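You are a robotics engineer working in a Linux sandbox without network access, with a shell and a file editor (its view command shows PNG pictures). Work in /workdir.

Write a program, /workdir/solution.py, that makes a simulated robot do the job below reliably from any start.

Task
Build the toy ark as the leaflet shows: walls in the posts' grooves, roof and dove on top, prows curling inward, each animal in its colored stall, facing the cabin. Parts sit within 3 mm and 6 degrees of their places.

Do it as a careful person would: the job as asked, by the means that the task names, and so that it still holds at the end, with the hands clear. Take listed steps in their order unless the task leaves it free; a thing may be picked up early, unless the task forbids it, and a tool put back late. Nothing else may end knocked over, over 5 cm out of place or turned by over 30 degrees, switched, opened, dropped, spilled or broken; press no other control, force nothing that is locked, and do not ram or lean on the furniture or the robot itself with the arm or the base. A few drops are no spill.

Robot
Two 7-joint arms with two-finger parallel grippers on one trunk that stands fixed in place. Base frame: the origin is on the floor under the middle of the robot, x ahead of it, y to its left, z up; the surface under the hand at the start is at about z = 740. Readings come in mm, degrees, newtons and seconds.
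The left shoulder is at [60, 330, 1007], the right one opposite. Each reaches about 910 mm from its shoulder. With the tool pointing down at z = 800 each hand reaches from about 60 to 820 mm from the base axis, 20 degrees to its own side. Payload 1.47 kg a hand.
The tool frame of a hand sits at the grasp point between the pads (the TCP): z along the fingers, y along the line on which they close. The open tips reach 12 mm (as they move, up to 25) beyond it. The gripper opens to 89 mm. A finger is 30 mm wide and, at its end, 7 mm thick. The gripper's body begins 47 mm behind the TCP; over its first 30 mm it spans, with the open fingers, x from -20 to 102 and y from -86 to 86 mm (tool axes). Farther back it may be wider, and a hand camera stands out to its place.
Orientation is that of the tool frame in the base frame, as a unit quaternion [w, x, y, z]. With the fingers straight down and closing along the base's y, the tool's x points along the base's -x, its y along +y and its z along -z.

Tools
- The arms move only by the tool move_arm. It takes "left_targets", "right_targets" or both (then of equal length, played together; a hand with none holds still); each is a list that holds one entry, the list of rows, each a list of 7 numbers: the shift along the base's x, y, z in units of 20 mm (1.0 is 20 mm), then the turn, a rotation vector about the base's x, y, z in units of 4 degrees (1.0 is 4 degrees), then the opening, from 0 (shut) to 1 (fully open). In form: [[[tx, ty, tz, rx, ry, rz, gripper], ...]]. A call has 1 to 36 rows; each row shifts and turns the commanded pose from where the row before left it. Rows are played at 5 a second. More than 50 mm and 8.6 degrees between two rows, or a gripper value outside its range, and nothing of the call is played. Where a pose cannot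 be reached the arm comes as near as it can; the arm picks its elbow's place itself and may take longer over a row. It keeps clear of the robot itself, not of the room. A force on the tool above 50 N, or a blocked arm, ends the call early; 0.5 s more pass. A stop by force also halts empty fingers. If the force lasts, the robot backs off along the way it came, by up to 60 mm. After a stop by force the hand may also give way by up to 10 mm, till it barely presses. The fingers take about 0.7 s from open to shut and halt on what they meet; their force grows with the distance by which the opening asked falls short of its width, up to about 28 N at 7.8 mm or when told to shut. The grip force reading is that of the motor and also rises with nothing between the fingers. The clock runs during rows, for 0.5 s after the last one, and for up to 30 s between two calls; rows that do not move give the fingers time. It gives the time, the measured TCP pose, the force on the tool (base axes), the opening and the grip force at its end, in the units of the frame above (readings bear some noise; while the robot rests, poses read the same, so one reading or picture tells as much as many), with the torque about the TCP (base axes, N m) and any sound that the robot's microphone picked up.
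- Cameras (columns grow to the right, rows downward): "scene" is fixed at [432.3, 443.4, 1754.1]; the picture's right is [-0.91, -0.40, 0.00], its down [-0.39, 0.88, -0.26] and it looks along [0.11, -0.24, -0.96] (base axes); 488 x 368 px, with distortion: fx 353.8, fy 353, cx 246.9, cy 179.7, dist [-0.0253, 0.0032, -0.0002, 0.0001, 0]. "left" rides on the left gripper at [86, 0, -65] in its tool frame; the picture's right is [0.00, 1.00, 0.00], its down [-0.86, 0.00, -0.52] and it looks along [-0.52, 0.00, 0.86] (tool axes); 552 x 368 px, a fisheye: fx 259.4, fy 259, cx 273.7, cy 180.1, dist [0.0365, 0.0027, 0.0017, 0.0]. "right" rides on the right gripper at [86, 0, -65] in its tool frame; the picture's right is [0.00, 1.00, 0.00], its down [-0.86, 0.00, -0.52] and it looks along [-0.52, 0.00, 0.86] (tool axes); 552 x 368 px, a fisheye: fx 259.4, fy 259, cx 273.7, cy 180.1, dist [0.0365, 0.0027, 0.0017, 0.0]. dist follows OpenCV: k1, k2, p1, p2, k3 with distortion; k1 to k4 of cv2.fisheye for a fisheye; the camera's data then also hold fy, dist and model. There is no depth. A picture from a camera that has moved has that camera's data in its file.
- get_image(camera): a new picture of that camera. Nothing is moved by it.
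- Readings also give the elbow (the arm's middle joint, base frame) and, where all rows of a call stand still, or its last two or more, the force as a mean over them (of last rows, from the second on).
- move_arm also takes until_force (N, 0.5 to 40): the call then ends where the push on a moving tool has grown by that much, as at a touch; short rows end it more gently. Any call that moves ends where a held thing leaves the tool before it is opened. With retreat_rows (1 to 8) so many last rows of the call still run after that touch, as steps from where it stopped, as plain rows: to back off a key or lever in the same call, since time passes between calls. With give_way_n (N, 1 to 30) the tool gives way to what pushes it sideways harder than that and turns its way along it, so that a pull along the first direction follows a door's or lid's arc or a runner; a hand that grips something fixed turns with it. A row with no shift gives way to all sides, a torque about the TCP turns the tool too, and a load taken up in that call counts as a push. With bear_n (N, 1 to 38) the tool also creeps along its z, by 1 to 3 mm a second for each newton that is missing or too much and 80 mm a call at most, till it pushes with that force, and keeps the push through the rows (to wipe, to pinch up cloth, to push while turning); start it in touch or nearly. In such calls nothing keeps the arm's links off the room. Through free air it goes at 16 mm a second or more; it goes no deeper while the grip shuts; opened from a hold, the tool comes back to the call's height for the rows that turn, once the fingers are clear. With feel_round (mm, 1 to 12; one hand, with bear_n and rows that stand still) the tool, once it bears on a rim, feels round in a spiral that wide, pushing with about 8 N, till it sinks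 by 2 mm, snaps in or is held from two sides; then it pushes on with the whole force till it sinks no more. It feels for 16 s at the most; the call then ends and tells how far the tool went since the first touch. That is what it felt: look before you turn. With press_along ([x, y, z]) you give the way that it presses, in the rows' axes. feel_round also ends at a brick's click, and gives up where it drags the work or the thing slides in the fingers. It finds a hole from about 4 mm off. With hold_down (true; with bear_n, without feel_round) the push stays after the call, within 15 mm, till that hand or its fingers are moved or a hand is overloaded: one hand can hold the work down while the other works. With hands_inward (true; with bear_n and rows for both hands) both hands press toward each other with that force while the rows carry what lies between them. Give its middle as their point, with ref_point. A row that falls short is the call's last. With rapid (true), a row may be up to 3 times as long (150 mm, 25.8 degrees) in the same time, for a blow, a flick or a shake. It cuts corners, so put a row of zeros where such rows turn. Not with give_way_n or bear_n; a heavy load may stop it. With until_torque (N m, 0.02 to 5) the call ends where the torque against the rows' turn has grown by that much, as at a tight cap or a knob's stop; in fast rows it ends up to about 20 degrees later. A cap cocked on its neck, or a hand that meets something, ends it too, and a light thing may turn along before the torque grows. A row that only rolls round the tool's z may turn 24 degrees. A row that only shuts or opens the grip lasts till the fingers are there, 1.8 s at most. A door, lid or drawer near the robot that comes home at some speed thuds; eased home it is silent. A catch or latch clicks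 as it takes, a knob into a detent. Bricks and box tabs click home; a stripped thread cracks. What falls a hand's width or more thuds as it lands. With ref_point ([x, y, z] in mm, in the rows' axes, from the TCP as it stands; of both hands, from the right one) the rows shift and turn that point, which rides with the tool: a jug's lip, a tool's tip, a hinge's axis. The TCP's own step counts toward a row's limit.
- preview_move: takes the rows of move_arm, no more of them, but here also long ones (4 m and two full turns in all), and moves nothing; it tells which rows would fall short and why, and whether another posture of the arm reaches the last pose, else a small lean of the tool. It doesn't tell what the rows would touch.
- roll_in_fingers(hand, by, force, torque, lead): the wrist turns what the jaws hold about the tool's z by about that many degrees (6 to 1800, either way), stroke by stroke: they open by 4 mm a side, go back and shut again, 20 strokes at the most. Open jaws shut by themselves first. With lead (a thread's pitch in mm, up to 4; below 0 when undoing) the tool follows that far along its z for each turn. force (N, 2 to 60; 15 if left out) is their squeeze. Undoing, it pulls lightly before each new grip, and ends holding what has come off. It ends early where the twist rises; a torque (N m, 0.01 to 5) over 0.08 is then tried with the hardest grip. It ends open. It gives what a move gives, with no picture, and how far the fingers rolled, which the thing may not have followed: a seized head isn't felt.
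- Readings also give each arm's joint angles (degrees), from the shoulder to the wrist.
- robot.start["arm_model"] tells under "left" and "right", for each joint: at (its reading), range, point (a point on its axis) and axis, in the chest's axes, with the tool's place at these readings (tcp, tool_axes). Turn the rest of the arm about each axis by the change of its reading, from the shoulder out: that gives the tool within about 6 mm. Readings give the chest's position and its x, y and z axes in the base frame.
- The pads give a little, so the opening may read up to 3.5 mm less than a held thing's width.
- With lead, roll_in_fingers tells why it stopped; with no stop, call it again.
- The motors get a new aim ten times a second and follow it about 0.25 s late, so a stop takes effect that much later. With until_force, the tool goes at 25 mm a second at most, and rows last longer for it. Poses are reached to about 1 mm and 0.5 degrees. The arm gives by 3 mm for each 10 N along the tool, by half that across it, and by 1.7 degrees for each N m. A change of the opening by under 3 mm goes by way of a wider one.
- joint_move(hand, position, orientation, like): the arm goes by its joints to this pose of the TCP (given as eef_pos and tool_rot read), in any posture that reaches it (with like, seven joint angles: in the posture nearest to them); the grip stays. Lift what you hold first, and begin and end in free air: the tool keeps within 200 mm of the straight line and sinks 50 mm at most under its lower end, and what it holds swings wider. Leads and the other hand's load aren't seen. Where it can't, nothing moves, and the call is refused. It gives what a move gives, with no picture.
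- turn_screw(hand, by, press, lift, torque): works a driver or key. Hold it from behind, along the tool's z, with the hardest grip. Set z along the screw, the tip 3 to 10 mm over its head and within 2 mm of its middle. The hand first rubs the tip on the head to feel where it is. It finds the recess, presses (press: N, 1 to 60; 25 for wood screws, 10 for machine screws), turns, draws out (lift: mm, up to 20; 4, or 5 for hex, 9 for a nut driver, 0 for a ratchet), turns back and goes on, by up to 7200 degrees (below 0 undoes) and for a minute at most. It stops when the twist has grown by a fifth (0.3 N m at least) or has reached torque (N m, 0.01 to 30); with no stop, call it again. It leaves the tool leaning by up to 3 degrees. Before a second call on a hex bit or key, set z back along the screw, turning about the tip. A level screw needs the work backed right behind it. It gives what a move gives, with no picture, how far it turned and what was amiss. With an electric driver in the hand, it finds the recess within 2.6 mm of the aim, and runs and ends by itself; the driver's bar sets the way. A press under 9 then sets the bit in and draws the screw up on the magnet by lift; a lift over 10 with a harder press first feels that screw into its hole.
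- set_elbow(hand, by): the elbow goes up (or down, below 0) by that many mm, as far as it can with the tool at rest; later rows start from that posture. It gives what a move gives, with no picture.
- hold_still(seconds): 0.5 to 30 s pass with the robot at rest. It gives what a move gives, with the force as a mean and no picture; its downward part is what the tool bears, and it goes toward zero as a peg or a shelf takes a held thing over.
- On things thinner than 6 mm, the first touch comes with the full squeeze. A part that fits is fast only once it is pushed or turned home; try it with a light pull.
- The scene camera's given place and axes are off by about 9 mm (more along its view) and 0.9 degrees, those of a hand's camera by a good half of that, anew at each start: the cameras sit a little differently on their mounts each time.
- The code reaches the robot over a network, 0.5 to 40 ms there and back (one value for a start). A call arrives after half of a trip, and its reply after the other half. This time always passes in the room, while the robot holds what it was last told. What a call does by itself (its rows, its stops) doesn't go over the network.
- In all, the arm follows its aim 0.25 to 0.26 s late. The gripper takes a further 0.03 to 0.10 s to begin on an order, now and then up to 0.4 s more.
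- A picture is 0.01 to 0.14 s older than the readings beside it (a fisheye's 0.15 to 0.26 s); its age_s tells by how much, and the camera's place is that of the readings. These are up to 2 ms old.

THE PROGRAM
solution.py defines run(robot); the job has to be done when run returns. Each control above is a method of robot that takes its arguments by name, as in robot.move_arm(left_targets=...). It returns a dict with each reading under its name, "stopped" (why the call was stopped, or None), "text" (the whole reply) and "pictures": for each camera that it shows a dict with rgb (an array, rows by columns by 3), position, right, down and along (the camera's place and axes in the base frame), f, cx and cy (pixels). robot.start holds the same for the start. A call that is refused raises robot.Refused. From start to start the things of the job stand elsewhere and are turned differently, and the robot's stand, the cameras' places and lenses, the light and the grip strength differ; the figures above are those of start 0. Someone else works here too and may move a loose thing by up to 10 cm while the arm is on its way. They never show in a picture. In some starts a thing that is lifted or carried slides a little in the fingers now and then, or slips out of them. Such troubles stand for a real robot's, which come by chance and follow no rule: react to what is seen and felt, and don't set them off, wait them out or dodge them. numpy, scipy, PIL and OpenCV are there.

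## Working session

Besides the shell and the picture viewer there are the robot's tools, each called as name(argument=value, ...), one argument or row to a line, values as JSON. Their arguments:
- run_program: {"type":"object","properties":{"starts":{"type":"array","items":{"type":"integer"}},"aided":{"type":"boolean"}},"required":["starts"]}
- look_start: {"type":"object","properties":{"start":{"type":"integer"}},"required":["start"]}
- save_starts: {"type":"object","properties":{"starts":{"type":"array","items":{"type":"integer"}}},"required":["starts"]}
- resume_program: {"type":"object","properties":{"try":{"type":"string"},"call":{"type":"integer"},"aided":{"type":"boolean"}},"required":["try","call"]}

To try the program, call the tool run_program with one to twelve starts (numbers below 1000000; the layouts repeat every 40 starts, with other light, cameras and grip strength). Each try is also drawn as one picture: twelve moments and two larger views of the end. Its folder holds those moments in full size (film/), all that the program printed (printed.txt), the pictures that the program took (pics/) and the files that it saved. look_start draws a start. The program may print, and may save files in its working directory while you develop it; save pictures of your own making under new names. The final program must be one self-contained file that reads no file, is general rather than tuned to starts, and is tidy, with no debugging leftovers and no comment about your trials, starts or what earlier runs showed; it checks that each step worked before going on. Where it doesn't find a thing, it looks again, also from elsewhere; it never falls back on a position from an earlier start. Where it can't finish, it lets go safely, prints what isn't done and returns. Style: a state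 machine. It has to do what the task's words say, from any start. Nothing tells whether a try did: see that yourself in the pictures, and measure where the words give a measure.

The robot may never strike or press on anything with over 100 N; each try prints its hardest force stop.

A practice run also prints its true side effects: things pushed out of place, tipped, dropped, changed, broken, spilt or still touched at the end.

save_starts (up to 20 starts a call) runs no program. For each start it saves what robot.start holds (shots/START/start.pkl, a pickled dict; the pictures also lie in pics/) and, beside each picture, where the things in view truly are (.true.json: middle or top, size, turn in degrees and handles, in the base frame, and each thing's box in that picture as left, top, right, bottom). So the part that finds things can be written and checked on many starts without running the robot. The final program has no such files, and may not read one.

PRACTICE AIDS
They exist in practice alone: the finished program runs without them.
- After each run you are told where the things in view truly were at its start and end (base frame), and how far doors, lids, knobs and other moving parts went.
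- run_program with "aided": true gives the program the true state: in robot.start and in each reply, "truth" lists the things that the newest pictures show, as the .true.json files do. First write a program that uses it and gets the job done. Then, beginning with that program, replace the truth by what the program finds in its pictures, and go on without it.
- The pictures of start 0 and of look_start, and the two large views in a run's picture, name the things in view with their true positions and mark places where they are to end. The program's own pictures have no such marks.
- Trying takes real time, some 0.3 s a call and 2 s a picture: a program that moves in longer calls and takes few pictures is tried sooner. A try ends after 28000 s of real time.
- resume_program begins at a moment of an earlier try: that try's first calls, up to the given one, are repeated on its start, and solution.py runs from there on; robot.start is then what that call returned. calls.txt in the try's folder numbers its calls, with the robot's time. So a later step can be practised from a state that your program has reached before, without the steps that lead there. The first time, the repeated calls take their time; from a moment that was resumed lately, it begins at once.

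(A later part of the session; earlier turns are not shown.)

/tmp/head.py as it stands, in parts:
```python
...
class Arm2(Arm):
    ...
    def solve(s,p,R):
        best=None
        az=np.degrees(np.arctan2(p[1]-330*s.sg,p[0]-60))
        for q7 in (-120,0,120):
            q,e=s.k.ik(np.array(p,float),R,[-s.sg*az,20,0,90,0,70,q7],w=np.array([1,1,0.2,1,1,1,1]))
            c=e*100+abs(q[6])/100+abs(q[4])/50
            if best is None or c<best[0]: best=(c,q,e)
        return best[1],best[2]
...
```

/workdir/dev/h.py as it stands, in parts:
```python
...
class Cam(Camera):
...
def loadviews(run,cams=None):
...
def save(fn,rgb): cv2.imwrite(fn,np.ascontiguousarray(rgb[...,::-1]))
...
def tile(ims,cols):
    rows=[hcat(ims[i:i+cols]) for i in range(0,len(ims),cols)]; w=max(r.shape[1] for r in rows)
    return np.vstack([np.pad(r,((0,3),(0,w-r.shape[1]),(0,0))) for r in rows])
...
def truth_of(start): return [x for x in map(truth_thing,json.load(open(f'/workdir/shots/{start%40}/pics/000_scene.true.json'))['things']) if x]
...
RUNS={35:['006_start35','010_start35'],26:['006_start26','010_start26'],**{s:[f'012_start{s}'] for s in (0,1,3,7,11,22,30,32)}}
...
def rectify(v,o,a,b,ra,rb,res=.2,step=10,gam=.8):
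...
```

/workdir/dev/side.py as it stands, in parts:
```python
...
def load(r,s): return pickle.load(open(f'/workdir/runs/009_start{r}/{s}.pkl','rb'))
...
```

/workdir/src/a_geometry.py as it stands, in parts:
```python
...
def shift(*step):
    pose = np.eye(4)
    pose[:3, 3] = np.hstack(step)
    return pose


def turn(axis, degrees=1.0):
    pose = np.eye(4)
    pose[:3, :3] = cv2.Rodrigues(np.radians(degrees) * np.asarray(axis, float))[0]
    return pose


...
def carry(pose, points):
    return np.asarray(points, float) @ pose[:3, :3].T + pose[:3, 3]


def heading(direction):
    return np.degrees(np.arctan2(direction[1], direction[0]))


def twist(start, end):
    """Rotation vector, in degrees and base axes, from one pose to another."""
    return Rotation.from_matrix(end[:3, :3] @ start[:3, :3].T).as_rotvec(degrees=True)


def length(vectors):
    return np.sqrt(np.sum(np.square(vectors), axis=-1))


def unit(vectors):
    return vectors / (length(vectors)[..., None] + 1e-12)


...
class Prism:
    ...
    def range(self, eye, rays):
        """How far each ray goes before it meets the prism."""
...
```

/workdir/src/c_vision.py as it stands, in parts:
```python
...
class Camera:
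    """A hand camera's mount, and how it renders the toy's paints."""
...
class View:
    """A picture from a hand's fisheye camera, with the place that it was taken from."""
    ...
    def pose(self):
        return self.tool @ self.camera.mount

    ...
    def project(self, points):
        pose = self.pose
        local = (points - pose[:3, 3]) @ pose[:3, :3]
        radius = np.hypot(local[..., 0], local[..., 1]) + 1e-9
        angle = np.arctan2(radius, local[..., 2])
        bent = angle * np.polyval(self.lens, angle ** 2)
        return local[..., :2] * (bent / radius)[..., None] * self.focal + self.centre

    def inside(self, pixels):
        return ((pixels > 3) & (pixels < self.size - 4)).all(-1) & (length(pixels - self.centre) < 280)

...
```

```bash
cd /workdir; cat runs/018_start26/log.txt | grep -v ^out | cut -c1-100
```

```text
w 19.9 [0.23 0.26 0.1 ] [-0.08 -0.03 -0.07]
up [-0.  0.  1.] [ 0.34 -0.03 -0.94]
--- 2 [-0. -0.]
touch [-0.58  0.57 -0.66] rot [-0.34  0.36 -0.29] F [0.2, -0.7, 0.8] t 20.0 stopped in row 6
wig 0.8 [ 0.11  1.   -0.56] rot [-0.45  0.36 -0.31] F [-1.7, -1.7, 3.7] t 22.6 
wig 1.3 [ 0.25  0.98 -0.56] rot [-0.46  0.14 -0.31] F [-0.1, -2.8, 0.9] t 25.1 
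wig 1.8 [-0.15  0.58 -1.26] rot [-0.46  0.14 -0.31] F [-0.1, -2.7, 0.7] t 27.6 
wig 2.4 [ 0.36  1.51 -6.36] rot [-0.24 -0.01 -0.28] F [1.6, -0.2, 0.6] t 30.1 
home [  0.4    1.5  -13.86] rot [-0.12  0.23 -0.25] F [-1.7, -0.4, 5.6] t 32.3 
--- 3.5 [-0. -0.]
touch [ 0.08 -1.76  0.24] rot [ 0.37 -0.02  0.19] F [-0.2, 0.0, 0.3] t 38.2 stopped in row 6
wig 0.8 [ 0.08 -1.96  0.14] rot [0.04 0.11 0.13] F [-0.4, 0.4, 3.3] t 40.7 
wig 1.3 [ 0.04 -1.24  0.34] rot [-0.08  0.    0.11] F [0.0, 0.8, 4.7] t 43.2 
wig 1.8 [-0.2  -0.1  -2.06] rot [ 0.28 -0.03  0.05] F [1.2, 2.1, -0.2] t 45.7 
wig 2.4 [  0.05  -1.57 -12.66] rot [ 0.04 -0.    0.13] F [0.5, 0.5, 0.4] t 48.3 
home [  0.15  -1.57 -13.86] rot [ 0.04 -0.    0.13] F [-2.0, 1.2, 3.5] t 50.4 
--- 2 [ 0. -0.]
touch [ 0.5   0.   -0.46] rot [ 0.04 -0.    0.13] F [-0.6, -0.1, 0.0] t 56.2 stopped in row 5
wig 0.8 [ 0.05 -0.17 -4.16] rot [-0.08  0.23 -0.48] F [-0.9, 0.3, -0.2] t 58.7 
home [  0.42   0.08 -13.36] rot [-0.11 -0.01 -0.37] F [-2.2, 0.6, 4.0] t 60.9 
--- 3.5 [0. 0.]
touch [1.27 0.25 0.14] rot [-0.08  0.    0.11] F [0.0, 0.0, 0.5] t 66.7 stopped in row 5
wig 0.8 [ 1.01  0.33 -0.46] rot [0.04 0.11 0.13] F [-1.3, 0.3, 3.2] t 69.2 
wig 1.3 [ 1.37  0.04 -0.76] rot [-0.08 -0.13  0.1 ] F [-0.8, 0.2, 2.9] t 71.7 
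wig 1.8 [  1.56   0.11 -11.86] rot [-0.3   0.02  0.07] F [0.1, -0.2, 1.3] t 74.3 
home [  1.57   0.15 -13.86] rot [-0.08  0.    0.11] F [-1.8, -0.7, 5.3] t 76.4 
--- 2 [0.69 0.12]
touch [-0.1   0.2  -4.06] rot [-0.08  0.    0.11] F [0.2, -0.1, 0.1] t 82.4 
home [ -0.17  -0.16 -13.76] rot [-0.05  0.12 -0.01] F [-1.8, 0.9, 5.1] t 84.5 
--- 3.5 [-0.34 -0.61]
touch [-0.73 -1.04  0.24] rot [-0.08  0.    0.11] F [0.3, 0.0, 0.6] t 90.7 stopped in row 6
wig 0.8 [ 0.27 -1.65  0.24] rot [-0.08 -0.13  0.1 ] F [-0.1, -0.4, 3.2] t 93.2 
wig 1.3 [-0.21 -1.11  0.24] rot [ 0.27 -0.15  0.05] F [-0.1, 0.1, 3.0] t 95.7 
wig 1.8 [ 0.08  0.25 -6.96] rot [ 0.51 -0.27 -0.02] F [0.8, 0.9, 0.1] t 98.2 
home [  0.32   0.16 -13.75] rot [ 0.65 -0.16 -0.12] F [-2.8, 3.6, 4.5] t 100.4 
--- 2 [ 0.69 -0.09]
touch [ 0.03  0.12 -0.26] rot [-0.13  0.35 -0.14] F [-0.3, 0.1, 0.0] t 106.2 stopped in row 6
wig 0.8 [ 0.09  0.14 -0.16] rot [-0.25  0.24 -0.16] F [-1.6, -0.4, 1.9] t 108.8 
wig 1.3 [ 0.39 -0.06 -5.36] rot [-0.25  0.24 -0.16] F [0.3, -0.8, -0.6] t 111.3 
home [  0.48  -0.03 -13.16] rot [-0.36  0.24 -0.18] F [-3.1, -0.7, 5.0] t 113.4 
--- 3.5 [-0.54  0.45]
touch [ 0.68  0.22 -2.86] rot [ 0.05 -0.47 -0.1 ] F [1.6, 0.2, 0.6] t 119.4 
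home [  0.54   0.14 -13.66] rot [ 0.06 -0.25 -0.1 ] F [-0.6, -0.2, 2.6] t 121.5 
--- 2 [-0.22 -1.18]
touch [ 0.45 -1.43  0.24] rot [-0.09  0.12  0.22] F [1.3, 0.9, -0.5] t 127.5 stopped in row 5
wig 0.8 [-0.45 -0.84 -0.26] rot [0.04 0.45 0.24] F [-1.8, 0.8, 2.1] t 130.1 
wig 1.3 [ 1.03 -0.98  0.14] rot [ 0.01 -0.13  0.24] F [1.4, 0.2, 3.5] t 132.6 
wig 1.8 [-0.01 -1.26 -0.16] rot [0.03 0.23 0.24] F [-1.5, 1.2, 1.9] t 135.1 
wig 2.4 [ 0.93 -1.6  -0.36] rot [-0.    0.    0.35] F [1.1, 0.2, 1.3] t 137.6 
wig 3.0 [ 0.83 -1.7  -0.36] rot [-0.    0.    0.35] F [0.0, 0.8, 0.6] t 140.2 
--- 3.5 [-0.75  0.94]
touch [-1.46  1.64  0.34] rot [-0.24 -0.01 -0.28] F [0.0, -0.5, -0.8] t 145.7 stopped in row 5
wig 0.8 [-0.37  2.05  0.24] rot [-0.1  -0.47  0.11] F [0.4, -0.9, 4.8] t 148.3 
wig 1.3 [-0.4   2.44  0.14] rot [ 0.02 -0.25  0.12] F [-0.4, -0.6, 4.0] t 150.8 
wig 1.8 [-1.13  3.    0.34] rot [ 0.13 -0.36  0.14] F [-1.0, 0.2, 3.2] t 153.3 
wig 2.4 [-0.53  3.8   0.14] rot [ 0.13 -0.36  0.14] F [-0.6, 0.6, 4.6] t 155.8 
wig 3.0 [-0.49  4.85  0.24] rot [ 0.23 -0.26  0.28] F [0.0, 0.6, 4.0] t 158.4 
--- 2 [ 1.39 -1.15]
touch [ 1.45 -0.49 -0.76] rot [-0.13 -0.01 -0.26] F [-0.4, -0.4, 0.3] t 163.8 stopped in row 5
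wig 0.8 [ 1.54 -0.56 -0.66] rot [-0.24 -0.01 -0.28] F [0.2, -0.6, 0.6] t 166.3 
wig 1.3 [ 1.54 -0.65 -7.36] rot [-0.24  0.12 -0.27] F [-0.4, 0.1, -0.3] t 168.8 
home [  1.43  -0.74 -13.26] rot [-0.3   0.13  0.07] F [-1.9, 0.2, 4.3] t 171.0 
--- 3.5 [ 0.89 -1.57]
touch [ 0.93 -2.3   0.24] rot [ 0.1   0.11 -0.21] F [0.8, -0.3, 0.2] t 176.8 stopped in row 6
wig 0.8 [ 1.63 -3.41  0.34] rot [ 0.09 -0.02 -0.22] F [-0.8, 0.0, 3.2] t 179.3 
wig 1.3 [ 2.16 -3.7   0.34] rot [-0.03 -0.24 -0.23] F [0.8, -0.4, 2.8] t 181.9 
wig 1.8 [ 2.   -3.52  0.34] rot [ 0.09 -0.14 -0.22] F [0.7, -0.8, 2.5] t 184.4 
wig 2.4 [ 1.6  -3.42  0.34] rot [ 0.09 -0.14 -0.22] F [1.1, -0.7, 2.6] t 186.9 
wig 3.0 [ 1.21 -1.4   0.44] rot [ 0.3  -0.01 -0.06] F [-1.1, 0.7, 4.4] t 189.4 
--- 2 [1.41 1.94]
touch [2.43 1.72 0.14] rot [0.11 0.11 0.37] F [-0.2, -0.3, -0.2] t 195.0 stopped in row 6
wig 0.8 [1.39 1.57 0.34] rot [ 0.02 -0.    0.24] F [-0.9, 0.1, 2.7] t 197.5 
wig 1.3 [1.13 0.65 0.44] rot [0.13 0.11 0.26] F [-0.2, 0.6, 2.2] t 200.0 
wig 1.8 [ 1.03  0.84 -2.16] rot [-0.27  0.24 -0.05] F [-0.8, -0.5, 0.4] t 202.6 
wig 2.4 [ 1.71  1.   -6.06] rot [-0.16  0.12 -0.03] F [-0.5, 0.2, -0.2] t 205.1 
home [  1.69   1.15 -13.86] rot [-0.06 -0.13 -0.01] F [0.4, 0.2, 3.3] t 207.2 
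--- 3.5 [0.76 2.28]
touch [1.22 1.71 0.24] rot [ 0.27 -0.15  0.05] F [0.2, 0.9, 0.1] t 213.1 stopped in row 6
wig 0.8 [1.52 1.71 0.24] rot [ 0.27 -0.15  0.05] F [-1.3, 0.0, 3.0] t 215.6 
wig 1.3 [1.39 1.8  0.24] rot [ 0.27 -0.26  0.05] F [0.6, 0.0, 4.4] t 218.2 
wig 1.8 [1.6  3.17 0.34] rot [ 0.38 -0.26  0.07] F [-0.1, -0.6, 4.5] t 220.7 
wig 2.4 [0.5  2.45 0.24] rot [ 0.37 -0.13  0.19] F [-1.6, 1.3, 4.3] t 223.2 
wig 3.0 [ 0.94  0.11 -0.76] rot [-0.06 -0.36 -0.12] F [0.5, -2.0, 2.0] t 225.7 
```

```bash
cd /workdir; cat > /tmp/r1.py <<'E'
exec(open('/workdir/dev/h.py').read())
out=[]
for st in (0,7,22,32,30):
    th,c=pickle.load(open(f'/workdir/dev/scene{st}.pkl','rb')); L=dict(th).get('leaflet')
    cams={k:Cam(v) for k,v in c.items()}
    if L is None: continue
    V=loadviews(RUNS[st][0],cams)
    up=L[:3,:3]@unit(np.array([138,0,268.])); rt=-L[:3,1]; o=L[:3,3]
    mid=o+up*60+rt*50
    V=[v for v in V if v.inside(v.project(mid[None]))[0]]
    V.sort(key=lambda v:length(v.eye-mid)/max(.1,abs(unit(v.eye-mid)@np.cross(up,rt))))
    print(st,[(int(length(v.eye-mid))) for v in V[:3]])
    out.append(rectify(V[0],o,rt,up,(-220,220),(-10,300),.5,1000))
save('/workdir/view/a.png',tile(out[:4],2))
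E
OMP_NUM_THREADS=1 python /tmp/r1.py; ls runs/005_start0/pics runs/004_start0/pics| head -50
```

```text
0 [232, 251, 260]
7 [231, 273, 249]
22 [244, 277, 267]
32 [256, 242, 251]
30 [296, 307, 384]
runs/004_start0/pics:
000_left.json
000_left.png
000_right.json
000_right.png
000_scene.json
000_scene.png
002_left.json
002_left.png
004_left.json
004_left.png
006_left.json
006_left.png
009_left.json
009_left.png
011_left.json
011_left.png
013_left.json
013_left.png
015_left.json
015_left.png

runs/005_start0/pics:
000_left.json
000_left.png
000_right.json
000_right.png
000_scene.json
000_scene.png
```

View /workdir/view/a.png

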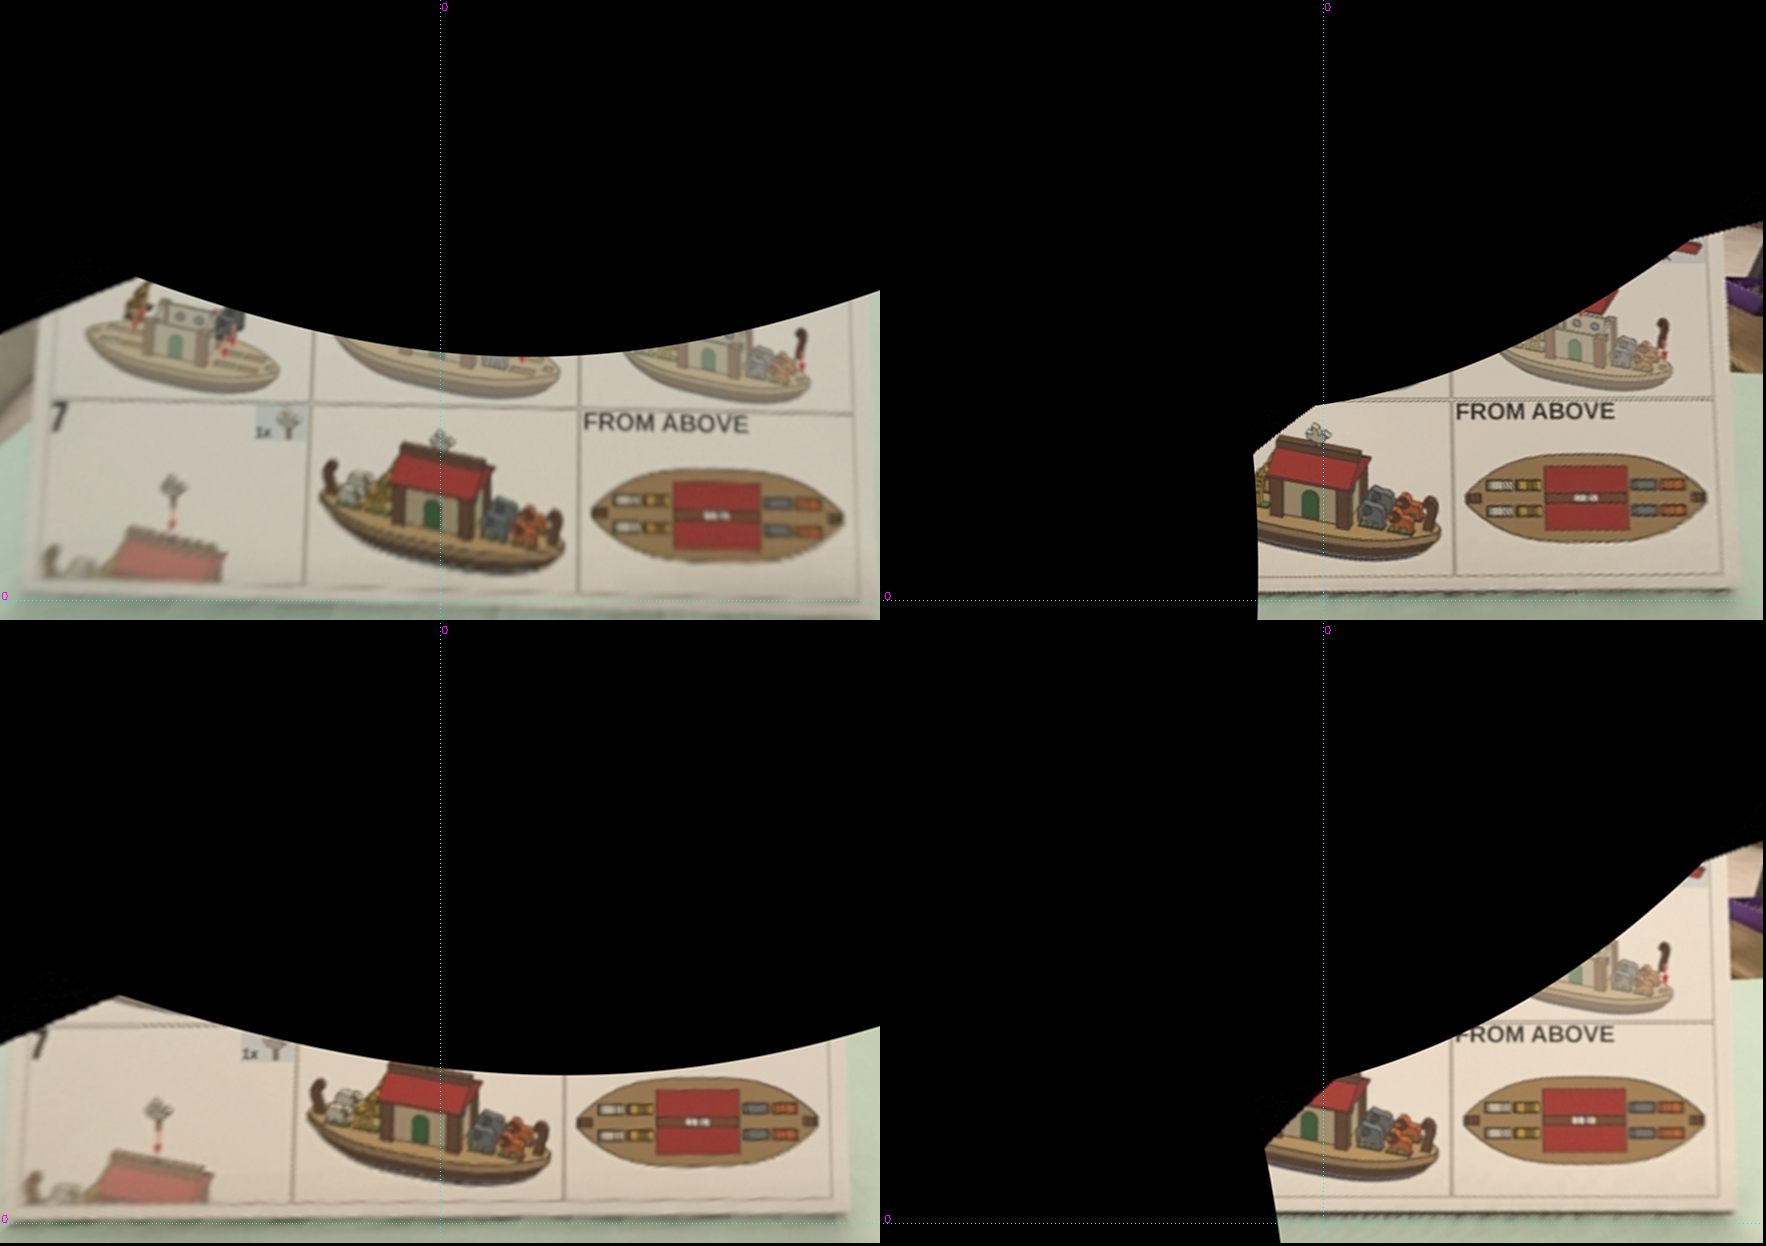

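```bash
cd /workdir; cat > src/e_arm.py <<'E'

# ------------------------------------------------------------------ the arms

CRUISE = 1000.0
LONGEST_STRETCH = 640.0


def down(yaw, lean=0.0, towards=0.0):
    """Fingers down with the camera at yaw + 180 degrees, then leant so that they point towards a heading."""
    return turn(carry(turn(Z, towards), -Y), lean) @ turn(Z, yaw) @ turn(Y, 180)


class Setback(Exception):
    """A step did not go as planned; the text says what was seen or felt."""


class Arm:
    def __init__(self, robot, side):
        self.robot, self.side, self.sign = robot, side, 1 if side == "left" else -1
        model, chest = robot.start["arm_model"][side], np.array(robot.start["chest position"])
        self.home, self.ranges = np.array(model["at"]), np.array(model["range"])
        self.points, self.axes = model["point"] + chest, unit(np.array(model["axis"]))
        self.home_tool = shift(model["tcp"] + chest)
        self.home_tool[:3, :3] = Rotation.from_matrix(np.transpose(model["tool_axes"])).as_matrix()
        self.shoulder = self.points[1]
        self.parking = shift(330, 520 * self.sign, 1080) @ down(180)
        self.camera = Camera()
        self.note(robot.start)
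        self.aim, self.opening = self.tool, self.width

    def note(self, reply):
        self.tool = shift(reply[self.side + "_eef_pos"])
        self.tool[:3, :3] = Rotation.from_quat(np.roll(reply[self.side + "_tool_rot"], -1)).as_matrix()
        self.width = reply[self.side + "_gripper_width"]
        self.force = np.array(reply[self.side + "_force"])
        self.stopped = reply.get("stopped")

    def chain(self, joints):
        """For rows of joint angles: the tool's poses, and each joint's point and axis."""
        poses, points, axes = np.tile(np.eye(4), (len(joints), 1, 1)), [], []
        for point, axis, angles in zip(self.points, self.axes, (joints - self.home).T):
            points.append(poses[:, :3, :3] @ point + poses[:, :3, 3])
            axes.append(poses[:, :3, :3] @ axis)
            poses[:, :3, :3] = poses[:, :3, :3] @ Rotation.from_rotvec(np.outer(angles, axis), True).as_matrix()
            poses[:, :3, 3] = points[-1] - poses[:, :3, :3] @ point
        return poses @ self.home_tool, np.stack(points, 1), np.stack(axes, 1)

    def posture(self, poses):
        """Elbow-up joint angles for the poses, and the reach to spare in mm (below zero: out of reach)."""
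        poses = np.array(poses).reshape(-1, 4, 4)
        joints = np.tile([0.0, 20, 0, 90, 0, 70, 0], (len(poses), 1))
        joints[:, 0] = self.axes[0, 2] * heading((poses[:, :3, 3] - 247 * poses[:, :3, 2] - self.shoulder).T)
        free = [0, 1, 3, 4, 5, 6]
        for step in range(14):
            tools, points, axes = self.chain(joints)
            swing = Rotation.from_matrix(poses[:, :3, :3] @ tools[:, :3, :3].transpose(0, 2, 1)).as_rotvec()
            if not step:
                joints[:, 6] = np.sign((swing * axes[:, 6]).sum(1)) * np.degrees(length(swing))
                continue
            error = np.c_[(poses[:, :3, 3] - tools[:, :3, 3]) / 300, swing]
            rates = np.concatenate([np.cross(axes, tools[:, None, :3, 3] - points) / 300, axes], 2)[:, free]
            change = np.linalg.solve(rates @ rates.transpose(0, 2, 1) + 3e-4 * np.eye(6), rates @ error[..., None])[..., 0]
            joints[:, free] += np.degrees(change) / np.maximum(1, np.abs(change).max(1) / 0.4)[:, None]
        joints[:, 6] = (joints[:, 6] + 180) % 360 - 180
        legal = ((joints > self.ranges[:, 0] + 8) & (joints < self.ranges[:, 1] - 8)).all(1) & (joints[:, 5] > 12)
        spare = LONGEST_STRETCH - length(points[:, 4] - self.shoulder)
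        return joints, np.where(legal & (length(error) < 0.003), spare, -100)

    def rows(self, goal, step=40.0):
        """Rows that take the commanded pose straight to the goal."""
        way, swing = goal[:3, 3] - self.aim[:3, 3], twist(self.aim, goal)
        count = int(max(1, np.ceil(length(way) / step), np.ceil(length(swing) / 8)))
        return [np.r_[way / 20 / count, swing / 4 / count, self.opening / FULL_OPENING].tolist()] * count

    def play(self, rows, **options):
        self.note(self.robot.move_arm(**{self.side + "_targets": [rows]}, **options))

    def glide(self, goal, step=40.0, touch=None):
        """Go straight to the goal; with touch, stop at a push of that many newtons and say so."""
        start, rows = self.aim, self.rows(goal, step)
        self.aim = goal
        for first in range(0, len(rows), 36):
            self.play(rows[first:first + 36], **({"until_force": touch} if touch else {}))
            if self.stopped:
                way = unit(goal[:3, 3] - start[:3, 3])
                self.aim = shift(way * (way @ (self.tool - goal)[:3, 3])) @ goal
                if not touch:
                    self.aim = self.tool
                    raise Setback(f"the {self.side} arm was {self.stopped}")
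                return True
        return False

    def jump(self, goal):
        joints, _ = self.posture(goal)
        orientation = np.roll(Rotation.from_matrix(goal[:3, :3]).as_quat(), 1)
        self.note(self.robot.joint_move(hand=self.side, position=goal[:3, 3].tolist(),
                                        orientation=orientation.tolist(), like=joints[0].tolist()))
        self.aim = self.tool if self.stopped else goal
        if self.stopped:
            raise Setback(f"the {self.side} arm was {self.stopped}")

    def within_reach(self, pose):
        """The pose, drawn in towards the shoulder if it has to be."""
        inwards = unit((self.shoulder - pose[:3, 3]) * [1, 1, 0])
        poses = [shift(inwards * distance) @ pose for distance in range(0, 200, 8)]
        return poses[np.argmax(self.posture(poses)[1] > 0)]

    def aloft(self, pose):
        return self.within_reach(shift(0, 0, max(0, CRUISE - pose[2, 3])) @ pose)

    def travel(self, goal):
        """Rise to cruising height, cross over and come down to the goal."""
        if self.aim[2, 3] < CRUISE - 5:
            self.glide(self.aloft(self.aim))
        self.jump(self.aloft(goal))
        if goal[2, 3] < CRUISE:
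            self.glide(goal)

    def park(self):
        if length(self.aim[:3, 3] - self.parking[:3, 3]) > 5:
            self.travel(self.parking)

    def grip(self, opening):
        self.opening = float(np.clip(opening, 0, FULL_OPENING))
        self.play(self.rows(self.aim))

    def look(self):
        self.note(self.robot.hold_still(seconds=0.5))
        picture = self.robot.get_image(camera=self.side)["pictures"][self.side]
        return View(picture, self.tool, self.width, self.camera)
E
cat >> dev/h.py <<'E'
class FakeRobot:
    def __init__(s,st): s.start=pickle.load(open(f'/workdir/shots/{st%40}/start.pkl','rb'))
E
cat > /tmp/r1.py <<'E'
exec(open('/workdir/dev/h.py').read())
r=FakeRobot(35)
for side in ('left','right'):
    a=Arm(r,side)
    V=[v for v in loadviews('012_start0') if v.side==side]
    J,sp=a.posture([v.tool for v in V])
    for v,j,s in zip(V,J,sp): print(j,np.array(v.e['q']),'%.0f'%s)
    rng=np.random.default_rng(0)
    P=[shift(rng.uniform(420,850),rng.uniform(-200,550)*a.sign,rng.uniform(760,1000))@down(rng.uniform(0,360),rng.uniform(0,45),rng.uniform(0,360)) for _ in range(2000)]
    t=time.time(); J,sp=a.posture(P); print(time.time()-t,(sp>0).mean(),(sp==-100).mean(),np.percentile(J[sp>0],[0,100],axis=0))
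    W=np.array([p[:3,3]-247*p[:3,2] for p in P]); near=length(W-a.shoulder)<640; print('near fails',J[near&(sp<0)&(abs(J[:,6])<167)][:10],near.sum(),(near&(sp<0)).sum())
    t=time.time(); a.posture(P[:1]); print(time.time()-t)
    for z in (780,850,950,1000):
        print(z,[max([d for d,s in zip(range(600,900,2),a.posture([shift(60+d,330*a.sign,z)@down(180,l) for d in range(600,900,2)])[1]) if s>0]) for l in (0,12,24,36,45,55)])
E
OMP_NUM_THREADS=1 python /tmp/r1.py
```

```text
[ -9.98 -15.18   0.   135.11   3.59  45.41 -12.17] [-10.  -15.1   0.  135.1   3.6  45.4 -12.2] 275
[ -4.86   2.6    0.   126.62  10.17  16.32 -13.61] [ -6.5   2.6   1.6 126.7   9.9  16.2 -13.5] 237
[ -0.03   6.21   0.   110.69  -0.    63.1   89.65] [  1.    6.2  -1.1 110.7   0.1  63.1  89.6] 171
[ 23.29 -12.1    0.   130.93  -0.    61.16 158.27] [ 24.3 -12.1  -1.  131.   -0.2  61.2 158.4] 256
[ 30.39  11.79   0.   100.18  -0.03  68.14 -59.59] [ 26.2  11.7   4.6 100.3  -1.1  68.1 -58.8] 132
[ 26.53   9.51   0.   115.05 -33.55  27.67  52.69] [ 29.7   9.5  -3.3 115.1 -32.7  27.5  52.1] 188
[ 6.7  43.21  0.   68.15 -0.11 68.77  6.62] [ 6.7 43.2 -0.1 68.2  0.  68.7  6.6] 41
[ 3.2  42.27  0.   69.67  0.   68.05 93.2 ] [ 2.9 42.2  0.5 69.9 -0.3 67.9 93.3] 44
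[ 12.6   46.44   0.    62.7    0.    70.86 -77.4 ] [ 10.2  46.5   4.1  62.8  -3.2  70.8 -75.9] 30
[  9.46  25.29   0.   106.36 -14.36  19.61  21.78] [ 12.7  25.3  -3.4 106.6 -11.   19.1  19.4] 154
0.40500926971435547 0.545 0.427 [[ -40.53  -38.34    0.     41.93 -151.41   12.26 -166.87]
 [  63.64   71.81    0.    163.96  130.45  119.74  166.32]]
near fails [[  -1.08   18.58    0.    123.98    4.21    0.73  151.36]
 [ -16.73  -29.44    0.    164.85  -28.01    5.91  -83.65]
 [  -3.76  -29.29    0.    169.22   -7.97    7.79 -165.95]
 [   7.31    0.64    0.    155.98  -40.72    1.86  158.71]
 [  -6.12   41.32    0.     98.86   65.08    8.36    4.89]
 [ -20.76   -7.49    0.    147.61  -91.13    6.6    62.4 ]
 [  -1.44   -4.24    0.    148.54  -15.1     6.42   -8.43]
 [   1.09   20.39    0.    125.7   -23.59    2.78  -86.74]
 [   0.67  -10.93    0.    142.21  -64.08   11.14  -29.12]
 [  17.67  -17.68    0.    155.81  -47.81    5.87 -142.62]] 905 121
0.0168764591217041Traceback (most recent call last):
  File "/tmp/r1.py", line 14, in <module>
    print(z,[max([d for d,s in zip(range(600,900,2),a.posture([shift(60+d,330*a.sign,z)@down(180,l) for d in range(600,900,2)])[1]) if s>0]) for l in (0,12,24,36,45,55)])
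             ~~~^^^^^^^^^^^^^^^^^^^^^^^^^^^^^^^^^^^^^^^^^^^^^^^^^^^^^^^^^^^^^^^^^^^^^^^^^^^^^^^^^^^^^^^^^^^^^^^^^^^^^^^^^^^^^^^^^^^^^^^^^^^^
ValueError: max() iterable argument is empty
```

```bash
cd /workdir; cat > /tmp/r1.py <<'E'
exec(open('/workdir/dev/h.py').read())
r=FakeRobot(35); a=Arm(r,'left')
D=np.arange(300,950,2)
for z in (770,850,950,1000):
    o=[]
    for l in (0,12,24,36,45,55,65,75):
        J,s=a.posture([shift(60+d,330,z)@down(180,l) for d in D]); d=D[s>0]
        o.append((int(d.min()),int(d.max()),int(J[s>0][-1,5])) if len(d) else None)
    print(z,o)
for st in range(40):
    T=truth_of(st); o=[]
    for t in T:
        p=t.middle; v=min((p-[60,330*s,0] for s in (1,-1)),key=lambda v:length(v[:2])); d=length(v[:2]); an=(heading(t.pose[:3,0])-heading(v)+90)%180-90
        if d>715 and t.name!='hull': o.append(f'{t.name}({p[0]:.0f},{p[1]:.0f}) d{d:.0f} a{an:.0f}')
    print(st,T[0].pose[:2,3],o)
E
OMP_NUM_THREADS=1 python /tmp/r1.py
```

```text
770 [(300, 714, 68), (462, 764, 54), (664, 808, 40), (798, 840, 24), (856, 856, 12), None, None, None]
850 [(300, 708, 75), (300, 760, 61), (562, 808, 47), (758, 846, 32), (844, 866, 19), None, None, None]
950 [(300, 686, 85), (300, 742, 71), (300, 794, 56), (352, 838, 40), (792, 864, 28), (878, 884, 14), None, None]
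1000 [(300, 668, 90), (300, 726, 76), (300, 780, 60), (300, 828, 45), (362, 856, 32), (858, 880, 19), None, None]
0 [717. 163.] ['roof(772,-160) d732 a-63']
1 [681. -45.] ['roof(803,-363) d744 a-5']
2 [699. -13.] []
3 [727. -78.] ['giraffe(853,-6) d857 a90']
4 [717. -65.] ['roof(843,-400) d786 a37']
5 [679.  11.] ['giraffe(777,-29) d778 a63']
6 [664. 149.] ['giraffe(788,50) d780 a-27']
7 [694. -44.] ['roof(831,-393) d774 a-70']
8 [717.  -4.] ['roof(809,-321) d749 a82', 'giraffe(837,-50) d826 a-41']
9 [683.  46.] ['roof(873,-230) d819 a-60']
10 [675. -50.] ['roof(812,-353) d752 a61']
11 [727.  22.] ['roof(927,-332) d867 a-33', 'sheep(850,-23) d848 a76']
12 [717. 140.] ['dove(820,-175) d776 a-57']
13 [675. 150.] []
14 [722.  69.] ['roof(868,-278) d810 a-54']
15 [715. 157.] []
16 [661. 136.] ['roof(794,-200) d745 a-43']
17 [766. -13.] ['roof(874,-356) d814 a-75']
18 [666.  55.] []
19 [676. -28.] []
20 [722. 169.] ['roof(783,-146) d746 a53']
21 [711.  33.] ['roof(787,-275) d729 a-6']
22 [743. -29.] ['roof(881,-385) d823 a-3']
23 [681. -28.] []
24 [716. -37.] []
25 [707. -33.] []
26 [684.  38.] ['roof(831,-304) d771 a-76', 'sheep(804,315) d744 a36']
27 [688.   2.] []
28 [676.  -6.] []
29 [690.  71.] ['roof(794,-250) d738 a-19']
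30 [677.  98.] ['sheep(796,376) d737 a17']
31 [716.  14.] ['sheep(852,-209) d801 a6']
32 [690.  42.] ['sheep(772,422) d718 a-42']
33 [704.  44.] ['roof(785,-284) d726 a52']
34 [673.  45.] ['sheep(785,-139) d750 a52']
35 [664. -46.] ['roof(783,-343) d723 a-31']
36 [703. -38.] ['roof(851,-344) d791 a0']
37 [692.  16.] []
38 [678.  44.] []
39 [666. -55.] ['roof(811,-342) d751 a13', 'sheep(778,65) d765 a-24', 'giraffe(793,-23) d795 a-8']
```

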